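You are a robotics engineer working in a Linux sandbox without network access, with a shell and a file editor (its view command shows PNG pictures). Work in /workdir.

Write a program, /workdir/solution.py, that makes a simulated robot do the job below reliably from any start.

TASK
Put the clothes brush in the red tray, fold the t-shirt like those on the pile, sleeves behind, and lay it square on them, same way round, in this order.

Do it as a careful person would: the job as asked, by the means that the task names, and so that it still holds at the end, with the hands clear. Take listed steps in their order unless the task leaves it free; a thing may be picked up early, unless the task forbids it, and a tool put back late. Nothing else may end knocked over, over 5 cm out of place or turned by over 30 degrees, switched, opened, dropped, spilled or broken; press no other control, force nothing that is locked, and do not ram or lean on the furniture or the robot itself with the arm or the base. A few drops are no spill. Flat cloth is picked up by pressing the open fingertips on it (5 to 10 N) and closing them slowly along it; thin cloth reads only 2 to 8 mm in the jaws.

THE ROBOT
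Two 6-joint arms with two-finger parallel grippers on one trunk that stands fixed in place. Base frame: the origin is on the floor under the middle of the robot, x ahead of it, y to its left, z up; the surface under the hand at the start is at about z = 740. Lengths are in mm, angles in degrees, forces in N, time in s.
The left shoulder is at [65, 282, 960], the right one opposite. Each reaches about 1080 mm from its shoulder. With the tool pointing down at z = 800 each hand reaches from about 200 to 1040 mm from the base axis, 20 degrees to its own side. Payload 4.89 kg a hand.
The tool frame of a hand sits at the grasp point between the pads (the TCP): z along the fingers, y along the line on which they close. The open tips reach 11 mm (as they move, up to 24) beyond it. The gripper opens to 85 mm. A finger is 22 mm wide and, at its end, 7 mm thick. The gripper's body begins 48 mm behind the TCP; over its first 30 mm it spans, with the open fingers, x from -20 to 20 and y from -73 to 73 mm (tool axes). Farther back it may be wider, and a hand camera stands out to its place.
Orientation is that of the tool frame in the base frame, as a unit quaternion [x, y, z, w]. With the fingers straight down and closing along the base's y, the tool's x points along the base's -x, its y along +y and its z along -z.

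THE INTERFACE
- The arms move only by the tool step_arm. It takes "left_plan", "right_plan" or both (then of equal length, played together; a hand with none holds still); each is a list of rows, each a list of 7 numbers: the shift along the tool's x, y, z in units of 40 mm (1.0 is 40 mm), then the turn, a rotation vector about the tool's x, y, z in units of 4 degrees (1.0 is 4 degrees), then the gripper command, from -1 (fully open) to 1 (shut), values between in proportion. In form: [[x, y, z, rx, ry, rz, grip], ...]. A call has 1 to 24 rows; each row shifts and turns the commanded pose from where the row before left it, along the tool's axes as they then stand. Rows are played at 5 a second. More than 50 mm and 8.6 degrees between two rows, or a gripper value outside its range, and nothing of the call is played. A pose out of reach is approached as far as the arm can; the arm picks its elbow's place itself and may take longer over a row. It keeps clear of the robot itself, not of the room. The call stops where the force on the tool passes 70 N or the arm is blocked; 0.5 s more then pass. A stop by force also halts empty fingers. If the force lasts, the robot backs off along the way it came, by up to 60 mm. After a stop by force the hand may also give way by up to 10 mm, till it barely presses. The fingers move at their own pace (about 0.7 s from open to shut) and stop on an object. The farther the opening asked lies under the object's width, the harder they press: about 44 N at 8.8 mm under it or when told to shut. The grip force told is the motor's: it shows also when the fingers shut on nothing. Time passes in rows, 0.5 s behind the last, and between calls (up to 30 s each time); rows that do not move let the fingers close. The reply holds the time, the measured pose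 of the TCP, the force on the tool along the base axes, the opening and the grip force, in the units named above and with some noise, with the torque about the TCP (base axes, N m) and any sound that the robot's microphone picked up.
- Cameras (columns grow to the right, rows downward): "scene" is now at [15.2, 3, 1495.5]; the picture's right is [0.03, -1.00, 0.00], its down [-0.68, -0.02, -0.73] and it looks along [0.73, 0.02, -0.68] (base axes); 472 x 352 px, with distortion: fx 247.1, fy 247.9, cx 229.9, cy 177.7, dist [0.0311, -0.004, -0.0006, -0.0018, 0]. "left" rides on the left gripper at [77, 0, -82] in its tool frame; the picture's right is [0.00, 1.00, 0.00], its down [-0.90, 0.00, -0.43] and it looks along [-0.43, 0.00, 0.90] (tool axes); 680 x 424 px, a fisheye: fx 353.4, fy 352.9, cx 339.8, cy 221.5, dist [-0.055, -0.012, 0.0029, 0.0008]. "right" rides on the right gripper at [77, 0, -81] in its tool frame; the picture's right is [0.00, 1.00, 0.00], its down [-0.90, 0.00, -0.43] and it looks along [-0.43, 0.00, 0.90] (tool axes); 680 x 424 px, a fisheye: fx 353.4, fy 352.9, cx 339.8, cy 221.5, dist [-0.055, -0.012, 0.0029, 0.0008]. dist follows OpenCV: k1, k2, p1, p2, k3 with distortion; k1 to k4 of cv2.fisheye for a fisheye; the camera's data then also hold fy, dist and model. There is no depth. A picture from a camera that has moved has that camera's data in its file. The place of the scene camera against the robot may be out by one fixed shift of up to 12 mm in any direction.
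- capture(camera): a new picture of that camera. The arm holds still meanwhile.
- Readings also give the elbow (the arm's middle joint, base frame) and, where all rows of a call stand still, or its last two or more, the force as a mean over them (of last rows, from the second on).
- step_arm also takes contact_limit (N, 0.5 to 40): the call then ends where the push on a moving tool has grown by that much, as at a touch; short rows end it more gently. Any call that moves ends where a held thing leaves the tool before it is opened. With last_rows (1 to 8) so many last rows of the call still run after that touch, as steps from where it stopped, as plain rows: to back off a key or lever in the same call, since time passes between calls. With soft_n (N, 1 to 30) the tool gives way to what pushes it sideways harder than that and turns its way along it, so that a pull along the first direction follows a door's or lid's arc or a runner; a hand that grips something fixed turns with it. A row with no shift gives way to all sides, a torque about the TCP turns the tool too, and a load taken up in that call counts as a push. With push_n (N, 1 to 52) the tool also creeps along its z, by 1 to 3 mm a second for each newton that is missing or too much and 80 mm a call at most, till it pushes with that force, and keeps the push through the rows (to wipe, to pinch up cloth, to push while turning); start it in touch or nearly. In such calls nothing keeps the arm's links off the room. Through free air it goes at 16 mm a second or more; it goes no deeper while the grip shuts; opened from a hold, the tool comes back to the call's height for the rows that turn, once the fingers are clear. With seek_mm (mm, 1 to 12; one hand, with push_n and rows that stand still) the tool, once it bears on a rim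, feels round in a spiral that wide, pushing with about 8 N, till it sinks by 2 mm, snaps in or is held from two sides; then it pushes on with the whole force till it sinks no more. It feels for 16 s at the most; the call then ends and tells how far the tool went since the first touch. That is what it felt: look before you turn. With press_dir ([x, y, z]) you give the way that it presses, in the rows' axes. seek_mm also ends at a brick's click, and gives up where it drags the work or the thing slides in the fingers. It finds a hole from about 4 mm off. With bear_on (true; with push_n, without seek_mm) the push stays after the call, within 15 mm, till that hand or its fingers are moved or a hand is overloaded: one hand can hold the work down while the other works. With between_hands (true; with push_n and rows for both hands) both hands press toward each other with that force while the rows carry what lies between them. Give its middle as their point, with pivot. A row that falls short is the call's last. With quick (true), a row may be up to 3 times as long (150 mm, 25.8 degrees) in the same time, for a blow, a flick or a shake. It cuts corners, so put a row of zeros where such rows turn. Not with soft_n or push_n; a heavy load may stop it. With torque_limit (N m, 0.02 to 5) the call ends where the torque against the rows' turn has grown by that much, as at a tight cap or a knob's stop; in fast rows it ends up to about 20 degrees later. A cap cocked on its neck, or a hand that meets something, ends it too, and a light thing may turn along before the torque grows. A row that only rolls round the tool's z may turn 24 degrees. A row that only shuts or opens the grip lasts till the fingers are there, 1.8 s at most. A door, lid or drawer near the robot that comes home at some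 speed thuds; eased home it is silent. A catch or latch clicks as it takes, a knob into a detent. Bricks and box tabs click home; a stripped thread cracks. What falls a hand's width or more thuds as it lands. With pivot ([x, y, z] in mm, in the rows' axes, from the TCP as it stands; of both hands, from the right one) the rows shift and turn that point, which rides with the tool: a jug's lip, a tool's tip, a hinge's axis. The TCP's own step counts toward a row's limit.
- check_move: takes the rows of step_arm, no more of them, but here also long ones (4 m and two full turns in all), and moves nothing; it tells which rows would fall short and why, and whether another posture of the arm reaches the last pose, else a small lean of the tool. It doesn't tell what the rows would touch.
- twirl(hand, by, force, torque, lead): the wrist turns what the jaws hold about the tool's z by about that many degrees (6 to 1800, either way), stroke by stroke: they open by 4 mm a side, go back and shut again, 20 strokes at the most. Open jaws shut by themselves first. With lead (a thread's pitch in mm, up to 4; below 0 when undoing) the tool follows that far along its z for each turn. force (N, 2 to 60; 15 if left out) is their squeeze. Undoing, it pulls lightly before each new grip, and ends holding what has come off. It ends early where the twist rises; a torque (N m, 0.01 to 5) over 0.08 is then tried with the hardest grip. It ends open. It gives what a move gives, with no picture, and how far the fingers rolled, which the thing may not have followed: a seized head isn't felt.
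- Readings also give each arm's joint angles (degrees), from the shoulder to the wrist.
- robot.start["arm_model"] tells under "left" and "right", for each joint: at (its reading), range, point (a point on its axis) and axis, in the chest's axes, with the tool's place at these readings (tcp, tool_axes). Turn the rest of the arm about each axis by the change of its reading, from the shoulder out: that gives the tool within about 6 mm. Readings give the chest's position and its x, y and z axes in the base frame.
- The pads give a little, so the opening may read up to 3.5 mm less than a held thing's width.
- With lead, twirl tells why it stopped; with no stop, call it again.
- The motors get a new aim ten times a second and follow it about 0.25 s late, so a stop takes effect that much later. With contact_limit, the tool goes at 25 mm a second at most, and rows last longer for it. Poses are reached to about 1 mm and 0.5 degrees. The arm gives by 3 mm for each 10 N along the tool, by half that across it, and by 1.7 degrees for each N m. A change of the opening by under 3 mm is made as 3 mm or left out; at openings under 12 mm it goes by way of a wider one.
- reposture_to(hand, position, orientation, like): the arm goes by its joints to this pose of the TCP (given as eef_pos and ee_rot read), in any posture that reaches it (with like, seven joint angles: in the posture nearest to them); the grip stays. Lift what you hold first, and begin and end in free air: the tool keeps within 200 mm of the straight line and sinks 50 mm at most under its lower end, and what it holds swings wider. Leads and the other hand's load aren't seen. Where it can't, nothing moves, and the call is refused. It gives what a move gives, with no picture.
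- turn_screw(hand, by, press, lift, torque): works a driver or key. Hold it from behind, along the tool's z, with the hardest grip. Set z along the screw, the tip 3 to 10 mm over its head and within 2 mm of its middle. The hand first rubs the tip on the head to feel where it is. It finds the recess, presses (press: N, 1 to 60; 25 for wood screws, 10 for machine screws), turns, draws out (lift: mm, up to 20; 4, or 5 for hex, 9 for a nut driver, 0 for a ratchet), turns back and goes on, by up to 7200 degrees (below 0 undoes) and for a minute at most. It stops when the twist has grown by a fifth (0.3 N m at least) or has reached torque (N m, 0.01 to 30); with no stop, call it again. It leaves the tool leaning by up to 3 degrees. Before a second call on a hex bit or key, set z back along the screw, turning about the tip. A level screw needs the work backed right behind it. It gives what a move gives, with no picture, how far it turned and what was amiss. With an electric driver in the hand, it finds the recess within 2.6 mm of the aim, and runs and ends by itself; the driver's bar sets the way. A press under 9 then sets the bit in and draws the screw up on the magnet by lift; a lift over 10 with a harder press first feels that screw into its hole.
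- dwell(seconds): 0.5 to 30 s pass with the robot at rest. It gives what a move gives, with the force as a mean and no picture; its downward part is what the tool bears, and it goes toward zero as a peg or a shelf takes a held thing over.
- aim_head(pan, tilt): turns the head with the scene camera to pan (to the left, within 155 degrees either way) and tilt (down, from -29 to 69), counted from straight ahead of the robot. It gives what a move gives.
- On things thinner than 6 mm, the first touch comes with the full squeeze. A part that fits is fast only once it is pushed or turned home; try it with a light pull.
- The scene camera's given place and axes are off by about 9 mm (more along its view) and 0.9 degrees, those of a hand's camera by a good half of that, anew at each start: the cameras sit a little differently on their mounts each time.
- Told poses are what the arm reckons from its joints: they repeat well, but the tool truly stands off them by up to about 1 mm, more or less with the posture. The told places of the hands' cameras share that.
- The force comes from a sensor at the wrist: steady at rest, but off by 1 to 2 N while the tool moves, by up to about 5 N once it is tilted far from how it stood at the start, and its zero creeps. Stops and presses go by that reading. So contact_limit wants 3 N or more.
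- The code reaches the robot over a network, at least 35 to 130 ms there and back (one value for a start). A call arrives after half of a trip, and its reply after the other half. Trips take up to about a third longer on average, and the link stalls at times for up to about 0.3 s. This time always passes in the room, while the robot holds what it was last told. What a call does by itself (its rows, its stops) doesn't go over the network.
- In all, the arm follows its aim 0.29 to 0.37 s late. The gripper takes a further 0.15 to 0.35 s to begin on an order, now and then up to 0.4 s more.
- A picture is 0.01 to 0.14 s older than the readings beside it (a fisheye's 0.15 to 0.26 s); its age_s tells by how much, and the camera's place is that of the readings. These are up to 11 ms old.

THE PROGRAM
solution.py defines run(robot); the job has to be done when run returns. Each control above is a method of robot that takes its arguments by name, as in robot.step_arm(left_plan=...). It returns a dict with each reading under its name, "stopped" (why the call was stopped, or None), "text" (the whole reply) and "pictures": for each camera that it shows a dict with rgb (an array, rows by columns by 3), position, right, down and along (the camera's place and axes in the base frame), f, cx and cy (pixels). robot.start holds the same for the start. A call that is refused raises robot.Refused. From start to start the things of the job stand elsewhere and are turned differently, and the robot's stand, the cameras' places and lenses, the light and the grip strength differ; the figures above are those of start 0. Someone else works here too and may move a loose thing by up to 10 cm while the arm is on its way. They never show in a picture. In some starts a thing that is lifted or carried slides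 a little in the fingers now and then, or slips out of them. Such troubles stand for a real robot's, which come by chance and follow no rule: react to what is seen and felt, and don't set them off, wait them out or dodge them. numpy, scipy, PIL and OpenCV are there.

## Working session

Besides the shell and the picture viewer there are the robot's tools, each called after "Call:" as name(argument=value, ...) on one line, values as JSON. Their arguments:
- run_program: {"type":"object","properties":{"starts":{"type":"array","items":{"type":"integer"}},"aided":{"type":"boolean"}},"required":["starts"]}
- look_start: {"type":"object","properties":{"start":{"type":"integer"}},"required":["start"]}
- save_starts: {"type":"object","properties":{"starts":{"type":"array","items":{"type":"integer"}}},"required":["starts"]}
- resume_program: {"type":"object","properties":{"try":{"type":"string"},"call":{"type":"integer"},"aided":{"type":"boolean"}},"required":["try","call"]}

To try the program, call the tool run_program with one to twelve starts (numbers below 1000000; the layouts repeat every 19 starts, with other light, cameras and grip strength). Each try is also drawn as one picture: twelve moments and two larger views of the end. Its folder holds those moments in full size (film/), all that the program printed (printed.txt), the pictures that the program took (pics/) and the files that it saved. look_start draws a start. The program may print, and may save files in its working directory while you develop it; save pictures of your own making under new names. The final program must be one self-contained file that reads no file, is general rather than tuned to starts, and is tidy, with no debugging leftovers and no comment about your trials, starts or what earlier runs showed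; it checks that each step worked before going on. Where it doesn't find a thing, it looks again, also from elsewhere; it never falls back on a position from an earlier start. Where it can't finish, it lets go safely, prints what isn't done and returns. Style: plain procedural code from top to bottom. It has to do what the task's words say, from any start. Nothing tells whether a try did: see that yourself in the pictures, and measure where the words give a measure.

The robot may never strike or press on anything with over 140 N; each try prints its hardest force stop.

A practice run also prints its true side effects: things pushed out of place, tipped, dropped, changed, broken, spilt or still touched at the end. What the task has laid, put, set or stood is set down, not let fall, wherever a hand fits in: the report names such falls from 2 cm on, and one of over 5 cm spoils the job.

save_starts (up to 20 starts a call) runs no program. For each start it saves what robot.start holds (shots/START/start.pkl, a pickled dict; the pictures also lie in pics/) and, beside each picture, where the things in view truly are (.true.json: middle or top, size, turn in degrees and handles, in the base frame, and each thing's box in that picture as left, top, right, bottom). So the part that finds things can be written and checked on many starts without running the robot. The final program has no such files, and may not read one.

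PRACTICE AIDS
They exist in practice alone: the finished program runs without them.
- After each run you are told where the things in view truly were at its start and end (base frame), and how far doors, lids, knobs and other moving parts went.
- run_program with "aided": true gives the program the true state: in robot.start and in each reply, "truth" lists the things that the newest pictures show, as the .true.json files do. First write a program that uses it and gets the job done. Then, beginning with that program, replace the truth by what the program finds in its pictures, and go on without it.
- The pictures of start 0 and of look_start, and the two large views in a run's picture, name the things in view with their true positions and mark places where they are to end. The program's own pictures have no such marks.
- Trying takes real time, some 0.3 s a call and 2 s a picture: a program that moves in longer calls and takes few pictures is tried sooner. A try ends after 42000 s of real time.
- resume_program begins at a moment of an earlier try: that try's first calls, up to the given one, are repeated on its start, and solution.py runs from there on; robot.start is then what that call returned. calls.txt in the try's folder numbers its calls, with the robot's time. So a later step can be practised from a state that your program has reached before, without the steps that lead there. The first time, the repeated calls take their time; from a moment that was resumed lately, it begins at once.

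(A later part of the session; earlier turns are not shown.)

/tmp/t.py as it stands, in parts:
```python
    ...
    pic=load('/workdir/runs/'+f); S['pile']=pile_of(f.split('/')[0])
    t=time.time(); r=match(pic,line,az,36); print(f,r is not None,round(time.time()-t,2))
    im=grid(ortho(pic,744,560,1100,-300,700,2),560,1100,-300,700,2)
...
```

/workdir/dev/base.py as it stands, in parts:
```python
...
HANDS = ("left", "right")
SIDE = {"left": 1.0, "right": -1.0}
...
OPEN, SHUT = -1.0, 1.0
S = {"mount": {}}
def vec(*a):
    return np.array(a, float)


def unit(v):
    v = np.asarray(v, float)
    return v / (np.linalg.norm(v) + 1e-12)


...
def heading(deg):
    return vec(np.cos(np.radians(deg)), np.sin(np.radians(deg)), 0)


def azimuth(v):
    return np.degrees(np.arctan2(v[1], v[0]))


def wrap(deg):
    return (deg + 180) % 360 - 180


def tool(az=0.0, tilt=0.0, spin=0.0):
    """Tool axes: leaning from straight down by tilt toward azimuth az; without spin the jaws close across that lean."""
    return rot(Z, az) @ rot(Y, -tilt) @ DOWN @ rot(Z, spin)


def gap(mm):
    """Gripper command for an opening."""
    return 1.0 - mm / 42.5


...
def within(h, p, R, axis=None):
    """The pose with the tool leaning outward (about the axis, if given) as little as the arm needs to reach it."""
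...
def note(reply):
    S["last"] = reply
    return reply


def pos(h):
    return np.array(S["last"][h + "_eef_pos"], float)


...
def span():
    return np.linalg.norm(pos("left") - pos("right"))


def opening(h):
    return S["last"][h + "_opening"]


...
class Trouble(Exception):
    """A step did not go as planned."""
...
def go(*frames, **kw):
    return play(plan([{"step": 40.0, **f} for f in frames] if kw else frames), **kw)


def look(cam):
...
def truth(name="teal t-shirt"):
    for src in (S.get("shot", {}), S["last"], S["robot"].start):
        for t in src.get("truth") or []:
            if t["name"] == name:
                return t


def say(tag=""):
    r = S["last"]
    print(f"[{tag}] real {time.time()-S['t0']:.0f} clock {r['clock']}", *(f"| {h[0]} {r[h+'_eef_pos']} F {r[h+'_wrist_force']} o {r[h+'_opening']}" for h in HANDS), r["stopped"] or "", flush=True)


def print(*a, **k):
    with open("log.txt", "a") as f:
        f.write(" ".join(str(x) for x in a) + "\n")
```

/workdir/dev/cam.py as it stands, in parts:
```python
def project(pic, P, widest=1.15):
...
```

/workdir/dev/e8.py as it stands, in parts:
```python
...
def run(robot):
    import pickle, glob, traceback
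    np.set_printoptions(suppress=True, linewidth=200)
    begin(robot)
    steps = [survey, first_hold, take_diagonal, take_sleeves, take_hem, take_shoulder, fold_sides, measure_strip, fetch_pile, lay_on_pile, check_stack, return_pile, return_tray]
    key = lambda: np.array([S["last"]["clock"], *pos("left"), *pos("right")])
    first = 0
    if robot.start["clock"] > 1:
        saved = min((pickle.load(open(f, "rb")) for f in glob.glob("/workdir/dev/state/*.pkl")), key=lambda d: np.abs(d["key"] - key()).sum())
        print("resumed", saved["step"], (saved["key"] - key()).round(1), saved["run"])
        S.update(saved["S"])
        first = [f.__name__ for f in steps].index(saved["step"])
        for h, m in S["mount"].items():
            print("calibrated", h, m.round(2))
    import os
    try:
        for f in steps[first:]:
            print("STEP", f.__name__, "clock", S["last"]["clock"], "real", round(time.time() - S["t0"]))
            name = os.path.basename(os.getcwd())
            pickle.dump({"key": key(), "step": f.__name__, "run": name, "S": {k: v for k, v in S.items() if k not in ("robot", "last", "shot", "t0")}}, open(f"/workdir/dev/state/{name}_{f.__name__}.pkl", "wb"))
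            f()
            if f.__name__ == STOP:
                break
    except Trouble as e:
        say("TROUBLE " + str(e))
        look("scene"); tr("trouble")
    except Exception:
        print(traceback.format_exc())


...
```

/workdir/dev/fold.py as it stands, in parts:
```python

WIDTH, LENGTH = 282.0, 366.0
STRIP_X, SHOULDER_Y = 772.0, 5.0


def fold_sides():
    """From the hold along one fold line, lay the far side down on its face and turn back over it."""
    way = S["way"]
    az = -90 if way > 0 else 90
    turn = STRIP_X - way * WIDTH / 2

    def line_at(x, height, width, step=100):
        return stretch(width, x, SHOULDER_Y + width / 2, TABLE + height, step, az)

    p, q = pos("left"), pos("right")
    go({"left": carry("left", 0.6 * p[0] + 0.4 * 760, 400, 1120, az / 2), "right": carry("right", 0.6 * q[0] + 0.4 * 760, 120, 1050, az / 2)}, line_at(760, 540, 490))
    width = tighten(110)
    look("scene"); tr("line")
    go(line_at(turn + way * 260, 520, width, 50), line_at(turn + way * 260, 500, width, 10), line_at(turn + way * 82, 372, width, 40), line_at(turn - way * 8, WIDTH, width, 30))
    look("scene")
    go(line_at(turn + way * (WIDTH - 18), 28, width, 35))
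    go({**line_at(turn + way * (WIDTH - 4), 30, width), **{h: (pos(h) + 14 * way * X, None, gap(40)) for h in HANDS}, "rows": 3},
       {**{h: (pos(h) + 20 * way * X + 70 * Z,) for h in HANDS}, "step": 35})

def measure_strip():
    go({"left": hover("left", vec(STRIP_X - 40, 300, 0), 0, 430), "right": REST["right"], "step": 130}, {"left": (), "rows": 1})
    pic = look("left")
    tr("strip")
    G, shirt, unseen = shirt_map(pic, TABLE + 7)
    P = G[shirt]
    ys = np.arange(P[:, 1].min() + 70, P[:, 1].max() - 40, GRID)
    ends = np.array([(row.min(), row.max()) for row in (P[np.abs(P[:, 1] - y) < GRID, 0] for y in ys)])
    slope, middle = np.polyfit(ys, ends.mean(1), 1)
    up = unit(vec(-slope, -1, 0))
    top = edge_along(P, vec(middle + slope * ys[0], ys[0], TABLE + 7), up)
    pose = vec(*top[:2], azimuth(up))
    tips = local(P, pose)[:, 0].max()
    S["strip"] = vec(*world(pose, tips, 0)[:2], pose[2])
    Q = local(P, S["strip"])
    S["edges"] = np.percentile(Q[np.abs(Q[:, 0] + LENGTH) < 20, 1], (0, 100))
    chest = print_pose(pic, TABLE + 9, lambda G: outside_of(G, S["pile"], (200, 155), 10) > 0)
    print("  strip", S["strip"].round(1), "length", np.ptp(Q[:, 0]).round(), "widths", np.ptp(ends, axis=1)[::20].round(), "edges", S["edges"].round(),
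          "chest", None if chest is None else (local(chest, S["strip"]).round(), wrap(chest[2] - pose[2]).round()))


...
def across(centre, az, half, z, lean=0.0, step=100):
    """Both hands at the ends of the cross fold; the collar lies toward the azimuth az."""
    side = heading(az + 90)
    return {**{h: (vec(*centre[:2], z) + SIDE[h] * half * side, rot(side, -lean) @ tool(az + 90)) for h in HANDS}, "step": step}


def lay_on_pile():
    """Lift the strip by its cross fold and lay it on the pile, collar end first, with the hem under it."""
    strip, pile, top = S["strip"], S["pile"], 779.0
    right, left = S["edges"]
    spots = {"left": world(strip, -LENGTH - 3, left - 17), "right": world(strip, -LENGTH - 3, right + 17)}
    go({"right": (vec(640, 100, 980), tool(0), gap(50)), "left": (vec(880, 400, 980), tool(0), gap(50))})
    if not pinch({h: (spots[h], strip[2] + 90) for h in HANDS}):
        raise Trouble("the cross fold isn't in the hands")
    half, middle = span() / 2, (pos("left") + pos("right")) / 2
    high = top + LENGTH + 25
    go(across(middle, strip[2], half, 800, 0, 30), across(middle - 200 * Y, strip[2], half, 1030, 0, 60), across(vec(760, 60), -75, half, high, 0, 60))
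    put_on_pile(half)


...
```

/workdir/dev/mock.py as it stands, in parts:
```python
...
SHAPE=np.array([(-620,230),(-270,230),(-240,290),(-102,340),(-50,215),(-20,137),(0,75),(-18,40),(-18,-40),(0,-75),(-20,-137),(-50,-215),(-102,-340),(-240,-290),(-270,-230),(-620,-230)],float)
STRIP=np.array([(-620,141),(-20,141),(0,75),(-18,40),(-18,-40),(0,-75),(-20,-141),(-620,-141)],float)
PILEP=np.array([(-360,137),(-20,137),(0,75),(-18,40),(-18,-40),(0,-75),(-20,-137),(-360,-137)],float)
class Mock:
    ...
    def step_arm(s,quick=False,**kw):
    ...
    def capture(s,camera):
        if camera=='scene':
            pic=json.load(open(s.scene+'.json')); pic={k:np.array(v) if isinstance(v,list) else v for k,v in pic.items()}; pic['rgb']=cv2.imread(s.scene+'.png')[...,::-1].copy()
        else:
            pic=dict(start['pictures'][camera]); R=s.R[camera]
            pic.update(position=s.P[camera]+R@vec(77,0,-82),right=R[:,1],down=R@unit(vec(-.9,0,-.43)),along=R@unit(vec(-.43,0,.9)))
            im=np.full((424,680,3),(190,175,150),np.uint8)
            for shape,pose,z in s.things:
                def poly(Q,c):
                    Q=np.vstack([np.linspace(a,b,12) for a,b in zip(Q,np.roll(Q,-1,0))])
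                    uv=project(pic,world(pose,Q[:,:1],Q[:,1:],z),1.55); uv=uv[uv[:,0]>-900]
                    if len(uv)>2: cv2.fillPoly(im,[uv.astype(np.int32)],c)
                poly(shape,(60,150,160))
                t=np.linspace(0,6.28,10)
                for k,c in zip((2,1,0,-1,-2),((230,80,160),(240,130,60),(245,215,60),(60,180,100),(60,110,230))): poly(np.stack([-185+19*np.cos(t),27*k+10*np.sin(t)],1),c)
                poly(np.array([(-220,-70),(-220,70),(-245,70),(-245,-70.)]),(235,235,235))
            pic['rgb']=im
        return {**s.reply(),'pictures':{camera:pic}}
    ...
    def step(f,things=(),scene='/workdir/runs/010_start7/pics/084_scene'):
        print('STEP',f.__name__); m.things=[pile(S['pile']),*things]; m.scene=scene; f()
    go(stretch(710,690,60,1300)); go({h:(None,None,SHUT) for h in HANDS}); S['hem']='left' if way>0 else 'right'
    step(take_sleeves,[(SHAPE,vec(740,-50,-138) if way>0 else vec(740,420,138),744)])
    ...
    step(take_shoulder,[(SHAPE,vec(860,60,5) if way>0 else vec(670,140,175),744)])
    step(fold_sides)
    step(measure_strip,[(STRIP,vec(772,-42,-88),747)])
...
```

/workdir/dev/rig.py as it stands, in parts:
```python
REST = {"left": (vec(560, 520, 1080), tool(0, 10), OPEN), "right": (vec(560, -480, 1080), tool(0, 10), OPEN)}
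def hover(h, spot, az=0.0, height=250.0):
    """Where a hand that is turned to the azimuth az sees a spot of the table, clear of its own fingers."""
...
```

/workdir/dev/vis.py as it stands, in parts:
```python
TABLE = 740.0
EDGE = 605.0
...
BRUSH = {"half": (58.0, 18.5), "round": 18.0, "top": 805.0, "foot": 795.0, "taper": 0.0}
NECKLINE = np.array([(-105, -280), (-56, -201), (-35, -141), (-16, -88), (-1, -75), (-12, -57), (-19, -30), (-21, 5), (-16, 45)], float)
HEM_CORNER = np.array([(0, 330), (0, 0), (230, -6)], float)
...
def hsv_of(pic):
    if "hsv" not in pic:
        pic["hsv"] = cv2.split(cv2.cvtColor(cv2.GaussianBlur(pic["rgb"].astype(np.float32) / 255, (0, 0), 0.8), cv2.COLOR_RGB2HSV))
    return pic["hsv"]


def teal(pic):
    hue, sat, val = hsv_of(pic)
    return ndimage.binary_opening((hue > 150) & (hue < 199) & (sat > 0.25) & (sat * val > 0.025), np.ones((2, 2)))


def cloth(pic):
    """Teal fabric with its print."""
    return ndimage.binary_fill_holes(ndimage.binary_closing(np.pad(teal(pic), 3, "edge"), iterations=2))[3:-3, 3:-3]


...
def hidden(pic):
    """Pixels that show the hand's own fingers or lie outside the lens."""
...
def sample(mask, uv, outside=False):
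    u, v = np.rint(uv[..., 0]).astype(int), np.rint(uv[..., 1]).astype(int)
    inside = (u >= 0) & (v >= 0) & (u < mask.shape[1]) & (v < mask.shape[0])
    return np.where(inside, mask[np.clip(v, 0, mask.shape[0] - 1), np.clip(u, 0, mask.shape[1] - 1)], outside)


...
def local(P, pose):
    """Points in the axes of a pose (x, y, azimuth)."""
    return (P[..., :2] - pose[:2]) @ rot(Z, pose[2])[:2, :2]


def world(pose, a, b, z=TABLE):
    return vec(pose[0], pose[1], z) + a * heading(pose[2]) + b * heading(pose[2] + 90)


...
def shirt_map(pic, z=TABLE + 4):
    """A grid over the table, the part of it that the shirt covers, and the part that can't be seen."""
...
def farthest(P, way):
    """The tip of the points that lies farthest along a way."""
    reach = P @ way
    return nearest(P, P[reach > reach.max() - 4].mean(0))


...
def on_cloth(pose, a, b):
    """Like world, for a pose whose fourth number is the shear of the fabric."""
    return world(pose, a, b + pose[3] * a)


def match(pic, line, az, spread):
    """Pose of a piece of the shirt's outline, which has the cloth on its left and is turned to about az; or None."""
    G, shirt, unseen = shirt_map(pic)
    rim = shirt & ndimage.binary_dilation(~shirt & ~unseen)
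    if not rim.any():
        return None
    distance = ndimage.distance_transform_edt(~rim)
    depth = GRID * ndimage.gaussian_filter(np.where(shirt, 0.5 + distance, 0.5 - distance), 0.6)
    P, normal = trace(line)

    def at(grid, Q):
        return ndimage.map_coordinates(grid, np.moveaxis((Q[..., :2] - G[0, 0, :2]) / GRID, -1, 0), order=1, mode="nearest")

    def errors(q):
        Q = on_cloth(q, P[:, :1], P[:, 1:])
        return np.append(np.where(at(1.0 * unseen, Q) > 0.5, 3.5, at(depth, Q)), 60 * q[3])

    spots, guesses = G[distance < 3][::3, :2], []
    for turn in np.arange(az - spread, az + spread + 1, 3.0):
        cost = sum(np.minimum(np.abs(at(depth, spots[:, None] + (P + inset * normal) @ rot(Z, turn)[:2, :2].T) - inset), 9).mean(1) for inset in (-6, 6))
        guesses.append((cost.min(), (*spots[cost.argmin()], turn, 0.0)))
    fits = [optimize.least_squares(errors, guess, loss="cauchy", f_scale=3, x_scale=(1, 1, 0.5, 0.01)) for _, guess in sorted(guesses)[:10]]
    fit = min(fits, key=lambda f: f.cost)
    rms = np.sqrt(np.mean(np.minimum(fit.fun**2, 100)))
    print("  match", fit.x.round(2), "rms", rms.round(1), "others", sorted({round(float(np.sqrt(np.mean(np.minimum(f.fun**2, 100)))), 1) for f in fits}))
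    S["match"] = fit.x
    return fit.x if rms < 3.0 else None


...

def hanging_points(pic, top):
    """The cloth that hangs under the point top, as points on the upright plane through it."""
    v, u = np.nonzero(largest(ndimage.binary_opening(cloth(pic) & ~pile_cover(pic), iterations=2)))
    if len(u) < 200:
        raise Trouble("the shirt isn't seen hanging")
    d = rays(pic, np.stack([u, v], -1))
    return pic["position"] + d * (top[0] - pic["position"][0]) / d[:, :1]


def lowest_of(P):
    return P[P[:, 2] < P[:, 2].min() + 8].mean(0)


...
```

```bash
cd /workdir/dev; python3 - <<'E'
s=open('vis.py').read()
i=s.index('NECKLINE = '); j=s.index('\n',i)
s=s[:i]+'NECKLINE = np.array([(-76, -230), (-48, -170), (-14, -88), (-2, -74), (-14, -57), (-22, -30), (-24, 5), (-18, 48)], float)'+s[j:]
s=s.replace('''        return np.append(np.where(at(1.0 * unseen, Q) > 0.5, 3.5, at(depth, Q)), 60 * q[3])
''','''        e = np.where(at(1.0 * unseen, Q) > 0.5, 4.0, at(depth, Q))
        return np.append(5 * np.sign(e) * np.sqrt(np.log1p(e * e / 25)), 60 * q[3])
''')
i=s.index('    fits = [optimize'); j=s.index('    S["match"]')
s=s[:i]+'''    fits = [optimize.least_squares(errors, guess, x_scale=(1, 1, 0.5, 0.01)) for _, guess in sorted(guesses)[:10]]
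    fit = min(fits, key=lambda f: f.cost)
    rms = np.sqrt(np.mean(fit.fun**2))
    print("  match", fit.x.round(2), "rms", rms.round(1), "others", sorted({round(float(np.sqrt(np.mean(f.fun**2))), 1) for f in fits})[1:4])
'''+s[j:]
s=s.replace("return fit.x if rms < 3.0 else None","return fit.x if rms < tolerance else None").replace("def match(pic, line, az, spread):","def match(pic, line, az, spread, tolerance):")
s=s.replace('''def hanging_points(''','''def shows_print(pic, collar):
    """Whether the chest under this collar shows the dots and the lettering."""
    hue, sat, val = hsv_of(pic)
    a, b = np.meshgrid(np.arange(-290, -170, 2.0), np.arange(-90, 40, 2.0))
    uv = project(pic, world(collar, a[..., None], b[..., None], TABLE + 4))
    share = sample(cloth(pic) & ~teal(pic) & ~hidden(pic) & (val > np.median(sample(val, uv))), uv).mean()
    print("  print share", share.round(3))
    return share > 0.03


def hanging_points(''')
open('vis.py','w').write(s)
E
sed -i 's/match(pic,line,az,36)/match(pic,line,az,36,2.8)/' /tmp/t.py; python3 /tmp/t.py
cat > unf.py <<'E'


SHOULDER_Y = 30.0


def tr(tag):
    t = truth()
    if t:
        f = lambda k: np.round(t[k]).astype(int).tolist()
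        print("  truth", tag, "H1 H2 S1 S2", f("own_corners"), "neck", f("neck"), "open", t["lies_open"], "top", t["top_z"], "corners", f("corners"))


def carry(h, x, y, z):
    """A pose for a hand that holds cloth, with the pinched ridge pointing at the other hand."""
    return within(h, vec(x, y, z), tool(-90 * SIDE[h]))


def stretch(width, x, y, z, step=100):
    return {**{h: carry(h, x, y + 0.5 * width * SIDE[h], z) for h in HANDS}, "step": step}


def tighten(most):
    """Move the hands apart till the cloth between them pulls; returns the width at which it is just straight."""
    way = unit(pos("left") - pos("right"))
    before = span()
    go({**{h: (pos(h) + 0.5 * most * SIDE[h] * way,) for h in HANDS}, "step": 5}, contact_limit=3)
    print("  tightened", round(before), "to", round(span()))
    say("taut")
    return span() - 10


def holds(h):
    return S["grip"][h] == SHUT and opening(h) > 0.6


def pinch(spots, width=50.0, level=TABLE, force=7.0):
    """Press the fingertips on the cloth and close them along it. spots: hand -> (point, azimuth of the ridge)."""
    poses = {}
    for h, (p, az) in spots.items():
        p = vec(p[0], p[1], level + 8)
        R = within(h, p + 50 * Z, tool(az), heading(az + 90))[1]
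        poses[h] = (p - 21 * R[:, 2] + 11 * np.hypot(R[0, 2], R[1, 2]) * Z, R)
    print("  pinch", {h: (p.round(), round(az)) for h, (p, az) in spots.items()})
    go({h: (p + 50 * Z, R, gap(width)) for h, (p, R) in poses.items()}, {**poses, "step": 30})
    grips = [gap(width)] * 3 + list(np.linspace(gap(width), SHUT, 4)[1:])
    t = S["last"]["clock"]
    note(S["robot"].step_arm(**{h + "_plan": [[0, 0, 0, 0, 0, 0, float(g)] for g in grips] for h in spots}, push_n=force))
    S["grip"].update({h: SHUT for h in spots})
    say(f"pinched in {S['last']['clock'] - t:.1f}")
    return all(holds(h) for h in spots)


def let_fall(*hands):
    """Frames in which hands let go of the cloth and rise clear of it."""
    low = {h: vec(*pos(h)[:2], max(pos(h)[2] - 50, min(pos(h)[2], TABLE + 60))) for h in hands}
    return [{**{h: (low[h], None, OPEN) for h in hands}, "rows": 3}, {h: (pos(h) + 100 * Z - 40 * X,) for h in hands}]


def take_tip(h, az, pic=None):
    """Pinch the tip of the shirt that points away from the azimuth az. The hand already hovers near it."""
    for attempt in range(4):
        G, shirt, unseen = shirt_map(look(h) if attempt or pic is None else pic)
        tr("tip")
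        P = G[shirt & (G[..., 0] > EDGE + 15)]
        if len(P) < 150:
            go({h: hover(h, pos(h), az, 430)})
            continue
        tip = farthest(P, -heading(az))
        if np.linalg.norm(G[unseen] - tip, axis=1).min() < 12 and attempt < 2:
            go({h: hover(h, tip - 50 * heading(az), az, 300)})
            continue
        inward = unit(P[np.linalg.norm(P - tip, axis=1) < 60].mean(0) - tip)
        if pinch({h: (tip + 24 * inward, az + np.clip(wrap(azimuth(inward) - az), -40, 40))}):
            return
        go({h: (pos(h) + 30 * Z, None, gap(40))}, {h: hover(h, tip, az)})
    raise Trouble("the shirt's tip can't be pinched")


def take_tail():
    """Hang the shirt from the right hand, draw it out over the table, and pinch its far end with the left."""
    top, p, q = vec(720, 140, 1570), pos("right"), pos("left")
    frames = [{"right": carry("right", 0.5 * (p[0] + top[0]), 0.7 * p[1] + 0.3 * top[1], 1150), "step": 120}, {"right": carry("right", *top), "left": REST["left"], "step": 130}]
    if holds("left"):
        frames = [{"right": (p + 40 * Z,), "left": (q - 60 * Z + 40 * unit(p - q), None, OPEN), "rows": 3}, {**frames[0], "left": (q + 120 * Z - 60 * X,)}, frames[1]]
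    go(*frames)
    low = lowest_of(hanging_points(look("scene"), top + 20 * X))
    tr("hang")
    length = np.clip(top[2] - low[2] + 30, 300, 780)
    print("  hang", low.round(), round(length))
    go({"right": carry("right", 740, top[1] - 15, TABLE + length + 15), "step": 130}, {"right": carry("right", 755, top[1] - 0.6 * length, TABLE + 0.6 * length), "step": 100},
       {"right": carry("right", 760, top[1] - length - 40, 890), "left": hover("left", vec(750, top[1] - 50, 0), -90), "step": 100})
    take_tip("left", -90)


def lay_from_both():
    """Hang the shirt between the hands and lay it down away from the robot; the right hand lets go and looks."""
    width, y = span(), 230.0
    print("SPAN", round(width))
    go(stretch(width - 40, 720, 0.3 * (pos("left") + pos("right"))[1], 1000), stretch(width, 660, y, 1380), {"left": (), "rows": 1})
    low = lowest_of(hanging_points(look("scene"), vec(670, 0, 0)))
    tr("diagonal")
    drop = np.clip(1380 - low[2] + 25, 300, 620)
    print("  low", low.round(), round(drop))
    go(stretch(width, 665, y, TABLE + drop + 10), stretch(width, 990, y, TABLE + max(drop - 290, 130), 70), stretch(width - 10, 990, y, TABLE + 130, 70))
    go(*let_fall("right"), {"right": hover("right", vec(750, y - 110, 0), 0, 330), "step": 130}, {"right": (), "rows": 1})
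    return look("right")


def take_side():
    """Pass the shirt's tips between the hands till the left holds a corner of the hem and the right the shoulder above it."""
    go({"left": REST["left"], "right": hover("right", vec(800, 0, 0), 0, 330), "step": 130})
    pic = None
    for turn in range(8):
        take_tip("right", 0, pic)
        take_tail()
        wide = span() > 620
        pic = lay_from_both()
        tr("laid")
        collar = match(pic, NECKLINE, -135, 39, 2.8)
        if wide and collar is not None:
            spot = world(collar, -86, -195)
            if pinch({"right": (spot, azimuth(pos("left") - spot))}):
                return
            go({"right": (pos("right") + 30 * Z, None, gap(40))}, {"right": hover("right", spot)})
            pic = None
    raise Trouble("the shirt doesn't open out")


def hang_sideways(x, slack):
    """Lift the shirt by the two points in the hands till it hangs free at x; returns the width of the hold."""
    width, middle = min(span(), 580) - slack, 0.5 * (pos("left") + pos("right"))
    y = SHOULDER_Y + 285
    go(stretch(width, max(middle[0], 800), 0.5 * (middle[1] + y), 1000), stretch(width, x, y, TABLE + 640))
    return tighten(slack + 70)


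def lay_flat():
    """Lay the shirt out from the hold along one side, so that it turns over, and let go of it."""
    width = hang_sideways(600, 40)
    look("scene"); tr("sideways")
    y = SHOULDER_Y + width / 2
    go(stretch(width, 555, y, TABLE + 560), stretch(width, 555, y, TABLE + 440, 60), stretch(width, 680, y, TABLE + 410, 50), stretch(width, 1010, y, TABLE + 110, 50))
    go(*let_fall(*HANDS), {"left": hover("left", vec(770, y + 250, 0), 0, 330), "right": hover("right", vec(790, SHOULDER_Y + 50, 0), 0, 330), "step": 130}, {"left": (), "rows": 1})


def take_fold_line():
    """Turn the shirt over till it lies flat and face up, and pinch both ends of its near fold line."""
    for turn in range(4):
        lay_flat()
        hem = match(look("left"), HEM_CORNER, -90, 21, 4.0)
        pic = look("right")
        tr("flat")
        collar = match(pic, NECKLINE, -90, 24, 2.8)
        if hem is None or collar is None:
            raise Trouble("the shirt doesn't lie flat")
        print("  hem from collar", local(hem, collar).round(), "from hem", local(collar, hem).round())
        face_up = shows_print(pic, collar)
        spots = (on_cloth(hem, 26, 91), world(collar, -61, -141)) if face_up else (on_cloth(hem, 26, 32), world(collar, -86, -195))
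        az = azimuth(spots[1] - spots[0])
        if not pinch({"left": (spots[0], az), "right": (spots[1], az + 180)}):
            raise Trouble("the shirt's side isn't in the hands")
        if face_up:
            return
    raise Trouble("the shirt's print doesn't show")
E
python3 - <<'E'
s=open('/workdir/dev/fold.py').read()
i=s.index('WIDTH, LENGTH'); j=s.index('def measure_strip')
s=s[:i]+'''WIDTH, LENGTH = 282.0, 366.0
STRIP_X = 778.0


def fold_sides():
    """From the hold along one fold line, lay the far side down on its face and turn back over it."""
    far, near = STRIP_X + WIDTH / 2, STRIP_X - WIDTH / 2
    width = hang_sideways(far - 230, 25)
    look("scene"); tr("line")

    def line_at(x, height, step):
        return stretch(width, x, SHOULDER_Y - 10 + width / 2, TABLE + height, step)

    go(line_at(far - 225, 540, 60), line_at(far - 215, 515, 20), line_at(far - 65, 388, 40), line_at(far + 40, 294, 30))
    look("scene"); tr("turn")
    go(line_at(near + 14, 28, 35))
    look("scene"); tr("down")
    go({**{h: (pos(h) - 14 * X, None, gap(40)) for h in HANDS}, "rows": 3}, {**{h: (pos(h) - 20 * X + 70 * Z,) for h in HANDS}, "step": 35})


'''+s[j:]
s=s.replace('''across(middle - 200 * Y, strip[2], half, 1030, 0, 60), across(vec(760, 60), -75, half, high, 0, 60))''','''across(middle - 130 * Y, -85, half, 950, 0, 60), across(vec(770, 130), -65, half, high, 0, 60))''')
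open('/workdir/dev/fold.py','w').write(s)
s=open('/workdir/dev/e8.py').read()
s=s.replace("first_hold, take_diagonal, take_sleeves, take_hem, take_shoulder, fold_sides","take_side, take_fold_line, fold_sides")
open('/workdir/dev/e8.py','w').write(s)
s=open('/workdir/dev/mock.py').read()
i=s.index('SHAPE='); j=s.index('STRIP=')
s=s[:i]+'''half=[(-24,0),(-22,30),(-14,57),(-1,74),(-14,88),(-48,170),(-76,230),(-171,350),(-279,287),(-274,238),(-665,232)]
SHAPE=np.array(half[::-1]+[(a,-b) for a,b in half[1:]],float)
'''+s[j:]
i=s.index("    go(stretch(710"); j=s.index("    step(fold_sides)")
s=s[:i]+'''    go(stretch(710,750,-250,900)); go({h:(None,None,SHUT) for h in HANDS})
    real_tail=take_tail
    def take_tail():
        real_tail(); go({'left':carry('left',750,100,770),'right':carry('right',760,-620,890)}); m.things=[pile(S['pile']),(SHAPE,vec(800,-40,-141),744)]
    step(take_side,[(SHAPE,vec(800,-40,-141),744)])
    take_tail=real_tail
    step(take_fold_line,[(SHAPE,vec(880,-50,-90+way*3),744)])
'''+s[j:]
s=s.replace("-185+19","-200+19").replace("(-220,-70),(-220,70),(-245,70),(-245,-70.)","(-235,-70),(-235,70),(-260,70),(-260,-70.)").replace("-620,141","-665,141").replace("-620,-141","-665,-141")
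open('/workdir/dev/mock.py','w').write(s)
E
./mk.sh base.py cam.py vis.py rig.py unf.py fold.py e8.py; python3 fake.py; python3 mock.py | grep -v "^   rows\|^\[" | head -90
```

```text
  match [ 736.75  134.83 -160.71   -0.02] rms 5.0 others [5.2]
014_start0/pics/110_left False 0.29
  match [ 785.48  -28.62 -137.22   -0.  ] rms 2.6 others [2.7, 3.3, 4.3]
014_start3/pics/111_left True 0.35
  match [ 734.3   -26.62 -144.58   -0.02] rms 3.4 others [3.5, 3.6, 4.3]
014_start9/pics/096_left False 0.27
  match [739.41 480.83 144.26  -0.  ] rms 3.0 others [3.7, 3.9, 4.6]
014_start5/pics/097_right False 0.26
  match [780.5  462.08 134.39   0.  ] rms 3.0 others [3.4, 3.7, 3.9]
014_start7/pics/132_right False 0.23
  match [744.85 483.62 140.59   0.03] rms 1.3 others [3.7, 4.8]
014_start16/pics/126_right True 0.2
  match [ 653.83  243.15 -185.03   -0.01] rms 4.6 others [4.9, 5.0, 5.1]
014_start5/pics/097_right False 0.29
  match [ 942.71  -68.53 -179.78    0.01] rms 3.9 others [5.0, 5.1, 5.7]
014_start7/pics/132_right False 0.26
  match [ 669.33   76.95 -162.42    0.02] rms 4.5 others [4.7, 5.0, 5.1]
014_start16/pics/126_right False 0.24
  match [1000.24  339.76  178.78   -0.04] rms 1.3 others []
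014_start16/pics/135_left True 0.13
  match [647.13 369.14   4.88  -0.16] rms 3.3 others []
014_start3/pics/120_left False 0.2
  match [650.93 175.98 185.02  -0.02] rms 4.2 others [5.4, 5.5, 5.6]
014_start9/pics/096_left False 0.23
undefined set() unused ['well_inside', 'print_share']
   -> l [750. 105. 900.] tilt 0 j7 -76 r [ 750. -605.  900.] tilt 0 j7 -116 t 2
   -> l [750. 105. 900.] tilt 0 j7 -76 r [ 750. -605.  900.] tilt 0 j7 -116 t 3
STEP take_side
   -> l [ 560.  520. 1080.] tilt 10 j7 -29 r [ 779.   -2. 1070.] tilt 0 j7 21 t 4
  pinch {'right': (array([740., 263., 744.]), 1)}
   -> l [ 560.  520. 1080.] tilt 10 j7 -29 r [733. 263. 771.] tilt 20 j7 38 t 6
   -> l [ 560.  520. 1080.] tilt 10 j7 -29 r [733. 263. 771.] tilt 20 j7 38 t 8
   -> l [ 560.  520. 1080.] tilt 10 j7 -29 r [ 720.  140. 1570.] tilt 86 j7 -51 t 10
  hang [740. 198. 777.] 780
   -> l [750.  89. 990.] tilt 0 j7 -74 r [ 760. -680.  890.] tilt 0 j7 -121 t 13
   -> l [ 969.  355. 1040.] tilt 14 j7 -95 r [ 760. -680.  890.] tilt 0 j7 -121 t 15
   -> l [1024.  565. 1040.] tilt 28 j7 -106 r [ 760. -680.  890.] tilt 0 j7 -121 t 16
  pinch {'left': (array([1167.,  530.,  744.]), -96)}
   -> l [1044.  504.  791.] tilt 64 j7 -103 r [ 760. -680.  890.] tilt 0 j7 -121 t 18
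   -> l [1044.  504.  791.] tilt 64 j7 -103 r [ 760. -680.  890.] tilt 0 j7 -121 t 20
   -> l [750. 100. 770.] tilt 0 j7 -75 r [ 760. -620.  890.] tilt 0 j7 -117 t 21
SPAN 730
   -> l [ 660.  595. 1380.] tilt 10 j7 -119 r [ 660. -135. 1380.] tilt 14 j7 -77 t 24
  low [670. 177. 849.] 556
   -> l [990. 590. 870.] tilt 12 j7 -109 r [ 990. -130.  870.] tilt 18 j7 -81 t 27
   -> l [990. 590. 870.] tilt 12 j7 -109 r [ 719.  109. 1070.] tilt 4 j7 29 t 29
  match [ 799.26  -41.41 -140.75   -0.01] rms 0.7 others [3.7, 3.8, 4.6]
  pinch {'right': (array([742., 164., 740.]), 60)}
   -> l [990. 590. 870.] tilt 12 j7 -109 r [743. 164. 769.] tilt 0 j7 -28 t 31
   -> l [990. 590. 870.] tilt 12 j7 -109 r [743. 164. 769.] tilt 0 j7 -28 t 33
STEP take_fold_line
   -> l [ 600.  546. 1380.] tilt 0 j7 -117 r [ 600.   84. 1380.] tilt 26 j7 -58 t 35
   -> l [ 600.  576. 1380.] tilt 0 j7 -120 r [ 600.   54. 1380.] tilt 26 j7 -60 t 37
  tightened 463 to 523
   -> l [1010.  543.  850.] tilt 14 j7 -106 r [1010.   30.  850.] tilt 44 j7 -71 t 41
   -> l [ 753.  536. 1070.] tilt 0 j7 -21 r [ 753.   67. 1070.] tilt 4 j7 26 t 44
  match [612.61 601.58 -86.89   0.01] rms 0.9 others [4.4]
  match [879.46 -51.   -86.63  -0.02] rms 0.6 others [3.9, 5.1]
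  hem from collar [-667. -228.] from hem [666. 231.]
  print share 0.346
  pinch {'left': (array([705., 581., 740.]), -87), 'right': (array([735.,   2., 740.]), 93)}
   -> l [705. 581. 769.] tilt 0 j7 -113 r [735.   2. 769.] tilt 0 j7 -71 t 46
   -> l [705. 581. 769.] tilt 0 j7 -113 r [735.   2. 769.] tilt 0 j7 -71 t 48
STEP fold_sides
   -> l [ 689.  592. 1380.] tilt 12 j7 -118 r [ 689.   38. 1380.] tilt 32 j7 -64 t 50
   -> l [ 689.  621. 1380.] tilt 12 j7 -120 r [ 689.    9. 1380.] tilt 32 j7 -66 t 51
  tightened 555 to 612
   -> l [ 959.  622. 1034.] tilt 16 j7 -111 r [ 959.   20. 1034.] tilt 34 j7 -71 t 55
   -> l [651. 622. 768.] tilt 0 j7 -121 r [651.  20. 768.] tilt 0 j7 -64 t 58
   -> l [631. 622. 838.] tilt 0 j7 -122 r [631.  20. 838.] tilt 0 j7 -63 t 60
STEP measure_strip
   -> l [ 699.  300. 1170.] tilt 0 j7 -1 r [ 560. -480. 1080.] tilt 10 j7 -24 t 61
  dots [2, 1, 0, -1, -2] [764. 158. 749.] pitch 26.9 error 0.4
  strip [771.5 -43.4 -88. ] length 667.0 widths [279. 282. 282. 282. 282. 282. 282. 282. 282. 282.] edges [-142.  141.] chest (array([-201.,   -1.]), np.float64(0.0))
STEP fetch_pile
   -> l [ 699.  300. 1170.] tilt 0 j7 -1 r [ 820. -380. 1170.] tilt 0 j7 -7 t 63
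  pile [ 931.05091454 -381.1039806   -12.06854779] []
   -> l [ 699.  300. 1170.] tilt 0 j7 -1 r [ 946. -384.  785.] tilt 0 j7 6 t 65
   -> l [ 699.  300. 1170.] tilt 0 j7 -1 r [ 737. -237.  785.] tilt 0 j7 16 t 69
   -> l [ 699.  300. 1170.] tilt 0 j7 -1 r [ 737. -237.  815.] tilt 0 j7 16 t 70
   -> l [ 699.  300. 1170.] tilt 0 j7 -1 r [ 606. -235. 1170.] tilt 0 j7 5 t 71
  pile [ 716.39307022 -236.17438474  -12.09682183] []
STEP lay_on_pile
   -> l [880. 400. 980.] tilt 0 j7 -8 r [640. 100. 980.] tilt 0 j7 32 t 73
  pinch {'left': (array([883., 330., 740.]), 2), 'right': (array([634., 321., 740.]), 2)}
   -> l [883. 330. 769.] tilt 0 j7 -1 r [629. 321. 771.] tilt 12 j7 44 t 74
   -> l [883. 330. 769.] tilt 0 j7 -1 r [629. 321. 771.] tilt 12 j7 44 t 76
   -> l [ 885.  184. 1170.] tilt 16 j7 32 r [ 655.   76. 1170.] tilt 0 j7 5 t 79
   -> l [ 939. -154. 1170.] tilt 77 j7 107 r [ 885. -402. 1170.] tilt 30 j7 -86 t 83
   -> l [ 825. -130. 1038.] tilt 33 j7 105 r [ 772. -378. 1038.] tilt 33 j7 -85 t 88
   -> l [575. -76. 811.] tilt 35 j7 112 r [ 522. -324.  811.] tilt 35 j7 -81 t 91
   -> l [ 560.  520. 1080.] tilt 10 j7 -29 r [ 507. -321.  931.] tilt 35 j7 -81 t 94
STEP check_stack
   -> l [ 560.  520. 1080.] tilt 10 j7 -29 r [ 607. -236. 1170.] tilt 0 j7 5 t 95
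  dots [2, 1, 0, -1, -2] [ 692. -233.  790.] pitch 26.3 error 0.3
  stack [ 716.4 -236.2  -12.1] chest (array([-25.,  -2.]), np.float64(-0.0))
   -> l [ 560.  520. 1080.] tilt 10 j7 -29 r [ 766. -236. 1040.] tilt 0 j7 4 t 97
STEP return_pile
   -> l [ 560.  520. 1080.] tilt 10 j7 -29 r [ 737. -140.  868.] tilt 10 j7 117 t 101
   -> l [ 560.  520. 1080.] tilt 10 j7 -29 r [ 723. -337.  758.] tilt 10 j7 8 t 107
   -> l [ 560.  520. 1080.] tilt 10 j7 -29 r [ 698. -331.  868.] tilt 10 j7 8 t 108
   -> l [ 560.  520. 1080.] tilt 10 j7 -29 r [ 824. -378. 1170.] tilt 0 j7 -7 t 109
  pile [ 935.20237257 -379.20369016  -12.07865905] []
   -> l [750. 105. 900.] tilt 0 j7 -76 r [ 750. -605.  900.] tilt 0 j7 -116 t 2
   -> l [750. 105. 900.] tilt 0 j7 -76 r [ 750. -605.  900.] tilt 0 j7 -116 t 3
STEP take_side
   -> l [ 560.  520. 1080.] tilt 10 j7 -29 r [ 779.   -2. 1070.] tilt 0 j7 21 t 4
  pinch {'right': (array([740., 263., 744.]), 1)}
   -> l [ 560.  520. 1080.] tilt 10 j7 -29 r [733. 263. 771.] tilt 20 j7 38 t 6
   -> l [ 560.  520. 1080.] tilt 10 j7 -29 r [733. 263. 771.] tilt 20 j7 38 t 8
   -> l [ 560.  520. 1080.] tilt 10 j7 -29 r [ 720.  140. 1570.] tilt 86 j7 -51 t 10
  hang [740. 198. 777.] 780
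   -> l [750.  89. 990.] tilt 0 j7 -74 r [ 760. -680.  890.] tilt 0 j7 -121 t 13
   -> l [ 969.  355. 1040.] tilt 14 j7 -95 r [ 760. -680.  890.] tilt 0 j7 -121 t 15
   -> l [1024.  565. 1040.] tilt 28 j7 -106 r [ 760. -680.  890.] tilt 0 j7 -121 t 16
```

```bash
cd /workdir/dev; python3 - <<'E'
s=open('unf.py').read()
s=s.replace("SHOULDER_Y = 30.0","SHOULDER_Y = 0.0").replace("span(), 230.0","span(), 200.0")
s=s.replace("return tighten(slack + 70)","return tighten(670 - width)")
s=s.replace("stretch(width, 1010, y, TABLE + 110, 50))","stretch(width, 1020, y, TABLE + 135, 50), stretch(width, 1030, y, TABLE + 70, 35))")
open('unf.py','w').write(s)
s=open('fold.py').read()
s=s.replace("SHOULDER_Y - 10 + width / 2","SHOULDER_Y + 10 + width / 2")
open('fold.py','w').write(s)
E
./mk.sh base.py cam.py vis.py rig.py unf.py fold.py e8.py; python3 mock.py | grep "!!\|Trace\|Error\|STEP"
```

```text
STEP take_side
STEP take_fold_line
STEP fold_sides
STEP measure_strip
STEP fetch_pile
STEP lay_on_pile
STEP check_stack
STEP return_pile
STEP take_side
STEP take_fold_line
STEP fold_sides
STEP measure_strip
STEP fetch_pile
STEP lay_on_pile
STEP check_stack
STEP return_pile
```

Call:
run_program(starts=[1,2,4,6,8,10], aided=true)

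```text
start 1: the program ran to its end; ended at 173 s after 95 calls; force stops 0; side effects: tee caddy was pushed out of place; picture: runs/016_start1/film.png
truly, at the start (base frame, mm): clothes brush middle [908.0, -324.0, 795.0], turned -82.0 degrees; tee caddy top [840.0, 417.0, 744.0], turned -109.0 degrees; teal t-shirt middle [847.0, -29.0, 784.0], its own corners (two of the hem, then the upper outer ends) [[855.0, -122.0, 743.0], [829.0, -18.0, 742.0], [972.0, -109.0, 752.0], [788.0, -97.0, 741.0]], the middle of its top edge [879.0, 81.0, 744.0], 12% lying open; red tray middle [840.0, 417.0, 757.0], turned -109.0 degrees
truly, at the end (base frame, mm): clothes brush middle [738.0, 886.0, 760.0], turned -80.0 degrees; tee caddy top [740.0, 880.0, 744.0], turned -80.0 degrees; teal t-shirt middle [920.0, 238.0, 747.0], its own corners (two of the hem, then the upper outer ends) [[1022.0, 577.0, 742.0], [852.0, 456.0, 759.0], [587.0, 104.0, 699.0], [957.0, 98.0, 746.0]], the middle of its top edge [911.0, -53.0, 742.0], 65% lying open

start 2: the program ran to its end; ended at 141 s after 82 calls; force stops 0; side effects: tee caddy was pushed out of place; picture: runs/016_start2/film.png
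truly, at the start (base frame, mm): clothes brush middle [912.0, -307.0, 795.0], turned -80.0 degrees; tee caddy top [822.0, 452.0, 744.0], turned -73.0 degrees; teal t-shirt middle [893.0, -12.0, 784.0], its own corners (two of the hem, then the upper outer ends) [[885.0, 82.0, 743.0], [911.0, -23.0, 742.0], [767.0, 68.0, 752.0], [952.0, 57.0, 741.0]], the middle of its top edge [861.0, -121.0, 744.0], 12% lying open; folded teal t-shirt middle [922.0, -326.0, 769.0], turned -94.0 degrees; folded teal t-shirt middle [916.0, -320.0, 750.0], turned -97.0 degrees; red tray middle [822.0, 452.0, 757.0], turned -73.0 degrees
truly, at the end (base frame, mm): clothes brush middle [737.0, 887.0, 760.0], turned -79.0 degrees; tee caddy top [737.0, 880.0, 744.0], turned -80.0 degrees; teal t-shirt middle [907.0, 238.0, 747.0], its own corners (two of the hem, then the upper outer ends) [[1029.0, 592.0, 742.0], [808.0, 551.0, 744.0], [592.0, 69.0, 700.0], [954.0, 89.0, 752.0]], the middle of its top edge [925.0, -59.0, 742.0], 68% lying open

start 4: the program ran to its end; ended at 288 s after 148 calls; force stops 0; side effects: none; picture: runs/016_start4/film.png
truly, at the start (base frame, mm): clothes brush middle [821.0, -383.0, 795.0], turned -78.0 degrees; tee caddy top [802.0, 452.0, 744.0], turned -86.0 degrees; teal t-shirt middle [847.0, -28.0, 784.0], its own corners (two of the hem, then the upper outer ends) [[855.0, -122.0, 743.0], [829.0, -18.0, 742.0], [973.0, -109.0, 752.0], [788.0, -97.0, 741.0]], the middle of its top edge [879.0, 81.0, 744.0], 12% lying open; red tray middle [802.0, 452.0, 757.0], turned -86.0 degrees; face cloth middle [638.0, -802.0, 743.0], its own corners [[740.0, -680.0, 744.0], [524.0, -698.0, 743.0], [540.0, -917.0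, 743.0], [757.0, -900.0, 743.0]], 100% lying open; brush cap middle [520.0, -960.0, 779.0], turned -180.0 degrees; brush cap middle [465.0, -990.0, 779.0], turned -180.0 degrees; settled polish bottle middle [520.0, -960.0, 765.0], turned 180.0 degrees
truly, at the end (base frame, mm): clothes brush middle [799.0, 453.0, 760.0], turned -87.0 degrees; tee caddy top [801.0, 448.0, 744.0], turned -85.0 degrees; teal t-shirt middle [814.0, -402.0, 788.0], its own corners (two of the hem, then the upper outer ends) [[970.0, -311.0, 784.0], [958.0, -546.0, 772.0], [932.0, -460.0, 786.0], [904.0, -389.0, 784.0]], the middle of its top edge [983.0, -389.0, 781.0], 32% lying open; folded teal t-shirt middle [821.0, -397.0, 769.0], turned -91.0 degrees; red tray middle [801.0, 448.0, 757.0], turned -85.0 degrees; folded teal t-shirt middle [817.0, -396.0, 750.0], turned -92.0 degrees

start 6: the program ran to its end; ended at 133 s after 82 calls; force stops 0; side effects: tee caddy was pushed out of place; picture: runs/016_start6/film.png
truly, at the start (base frame, mm): clothes brush middle [927.0, -321.0, 795.0], turned -88.0 degrees; tee caddy top [797.0, 445.0, 744.0], turned -85.0 degrees; teal t-shirt middle [893.0, -12.0, 784.0], its own corners (two of the hem, then the upper outer ends) [[885.0, 82.0, 743.0], [911.0, -22.0, 742.0], [767.0, 69.0, 752.0], [952.0, 57.0, 741.0]], the middle of its top edge [861.0, -121.0, 744.0], 12% lying open; red tray middle [797.0, 445.0, 757.0], turned -85.0 degrees; folded teal t-shirt middle [934.0, -341.0, 769.0], turned -102.0 degrees; folded teal t-shirt middle [929.0, -334.0, 750.0], turned -105.0 degrees
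truly, at the end (base frame, mm): clothes brush middle [742.0, 886.0, 760.0], turned -80.0 degrees; tee caddy top [743.0, 881.0, 744.0], turned -80.0 degrees; teal t-shirt middle [910.0, 231.0, 748.0], its own corners (two of the hem, then the upper outer ends) [[1027.0, 583.0, 747.0], [834.0, 519.0, 742.0], [593.0, 70.0, 698.0], [951.0, 92.0, 747.0]], the middle of its top edge [921.0, -57.0, 742.0], 63% lying open

start 8: the program ran to its end; ended at 221 s after 129 calls; force stops 0; side effects: none; picture: runs/016_start8/film.png
truly, at the start (base frame, mm): clothes brush middle [851.0, -322.0, 795.0], turned -75.0 degrees; tee caddy top [790.0, 441.0, 744.0], turned -114.0 degrees; teal t-shirt middle [893.0, -12.0, 784.0], its own corners (two of the hem, then the upper outer ends) [[885.0, 82.0, 743.0], [911.0, -22.0, 742.0], [767.0, 69.0, 752.0], [952.0, 57.0, 741.0]], the middle of its top edge [861.0, -121.0, 744.0], 12% lying open; face cloth middle [638.0, -802.0, 743.0], its own corners [[740.0, -680.0, 744.0], [524.0, -698.0, 743.0], [540.0, -917.0, 743.0], [757.0, -900.0, 743.0]], 100% lying open; brush cap middle [520.0, -960.0, 779.0], turned -180.0 degrees; brush cap middle [465.0, -990.0, 779.0], turned -180.0 degrees; settled polish bottle middle [520.0, -960.0, 765.0], turned 180.0 degrees; settled polish bottle middle [465.0, -990.0, 765.0], turned 180.0 degrees
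truly, at the end (base frame, mm): clothes brush middle [795.0, 460.0, 760.0], turned -111.0 degrees; tee caddy top [786.0, 439.0, 744.0], turned -113.0 degrees; teal t-shirt middle [852.0, -331.0, 788.0], its own corners (two of the hem, then the upper outer ends) [[999.0, -216.0, 784.0], [997.0, -478.0, 770.0], [957.0, -374.0, 787.0], [962.0, -310.0, 784.0]], the middle of its top edge [1023.0, -299.0, 781.0], 32% lying open; red tray middle [786.0, 439.0, 757.0], turned -113.0 degrees; folded teal t-shirt middle [852.0, -339.0, 769.0], turned -88.0 degrees

start 10: the program ran to its end; ended at 168 s after 95 calls; force stops 0; side effects: tee caddy was pushed out of place; studio tee is still touched; picture: runs/016_start10/film.png
truly, at the start (base frame, mm): clothes brush middle [892.0, -305.0, 795.0], turned -58.0 degrees; tee caddy top [798.0, 432.0, 744.0], turned -112.0 degrees; teal t-shirt middle [847.0, -29.0, 784.0], its own corners (two of the hem, then the upper outer ends) [[855.0, -122.0, 743.0], [829.0, -18.0, 742.0], [972.0, -109.0, 752.0], [788.0, -97.0, 741.0]], the middle of its top edge [879.0, 81.0, 744.0], 12% lying open; red tray middle [798.0, 432.0, 757.0], turned -112.0 degrees
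truly, at the end (base frame, mm): teal t-shirt middle [831.0, 332.0, 811.0], its own corners (two of the hem, then the upper outer ends) [[774.0, 548.0, 1061.0], [736.0, 422.0, 796.0], [1009.0, 91.0, 762.0], [645.0, 284.0, 741.0]], the middle of its top edge [784.0, 116.0, 742.0], 34% lying open
```

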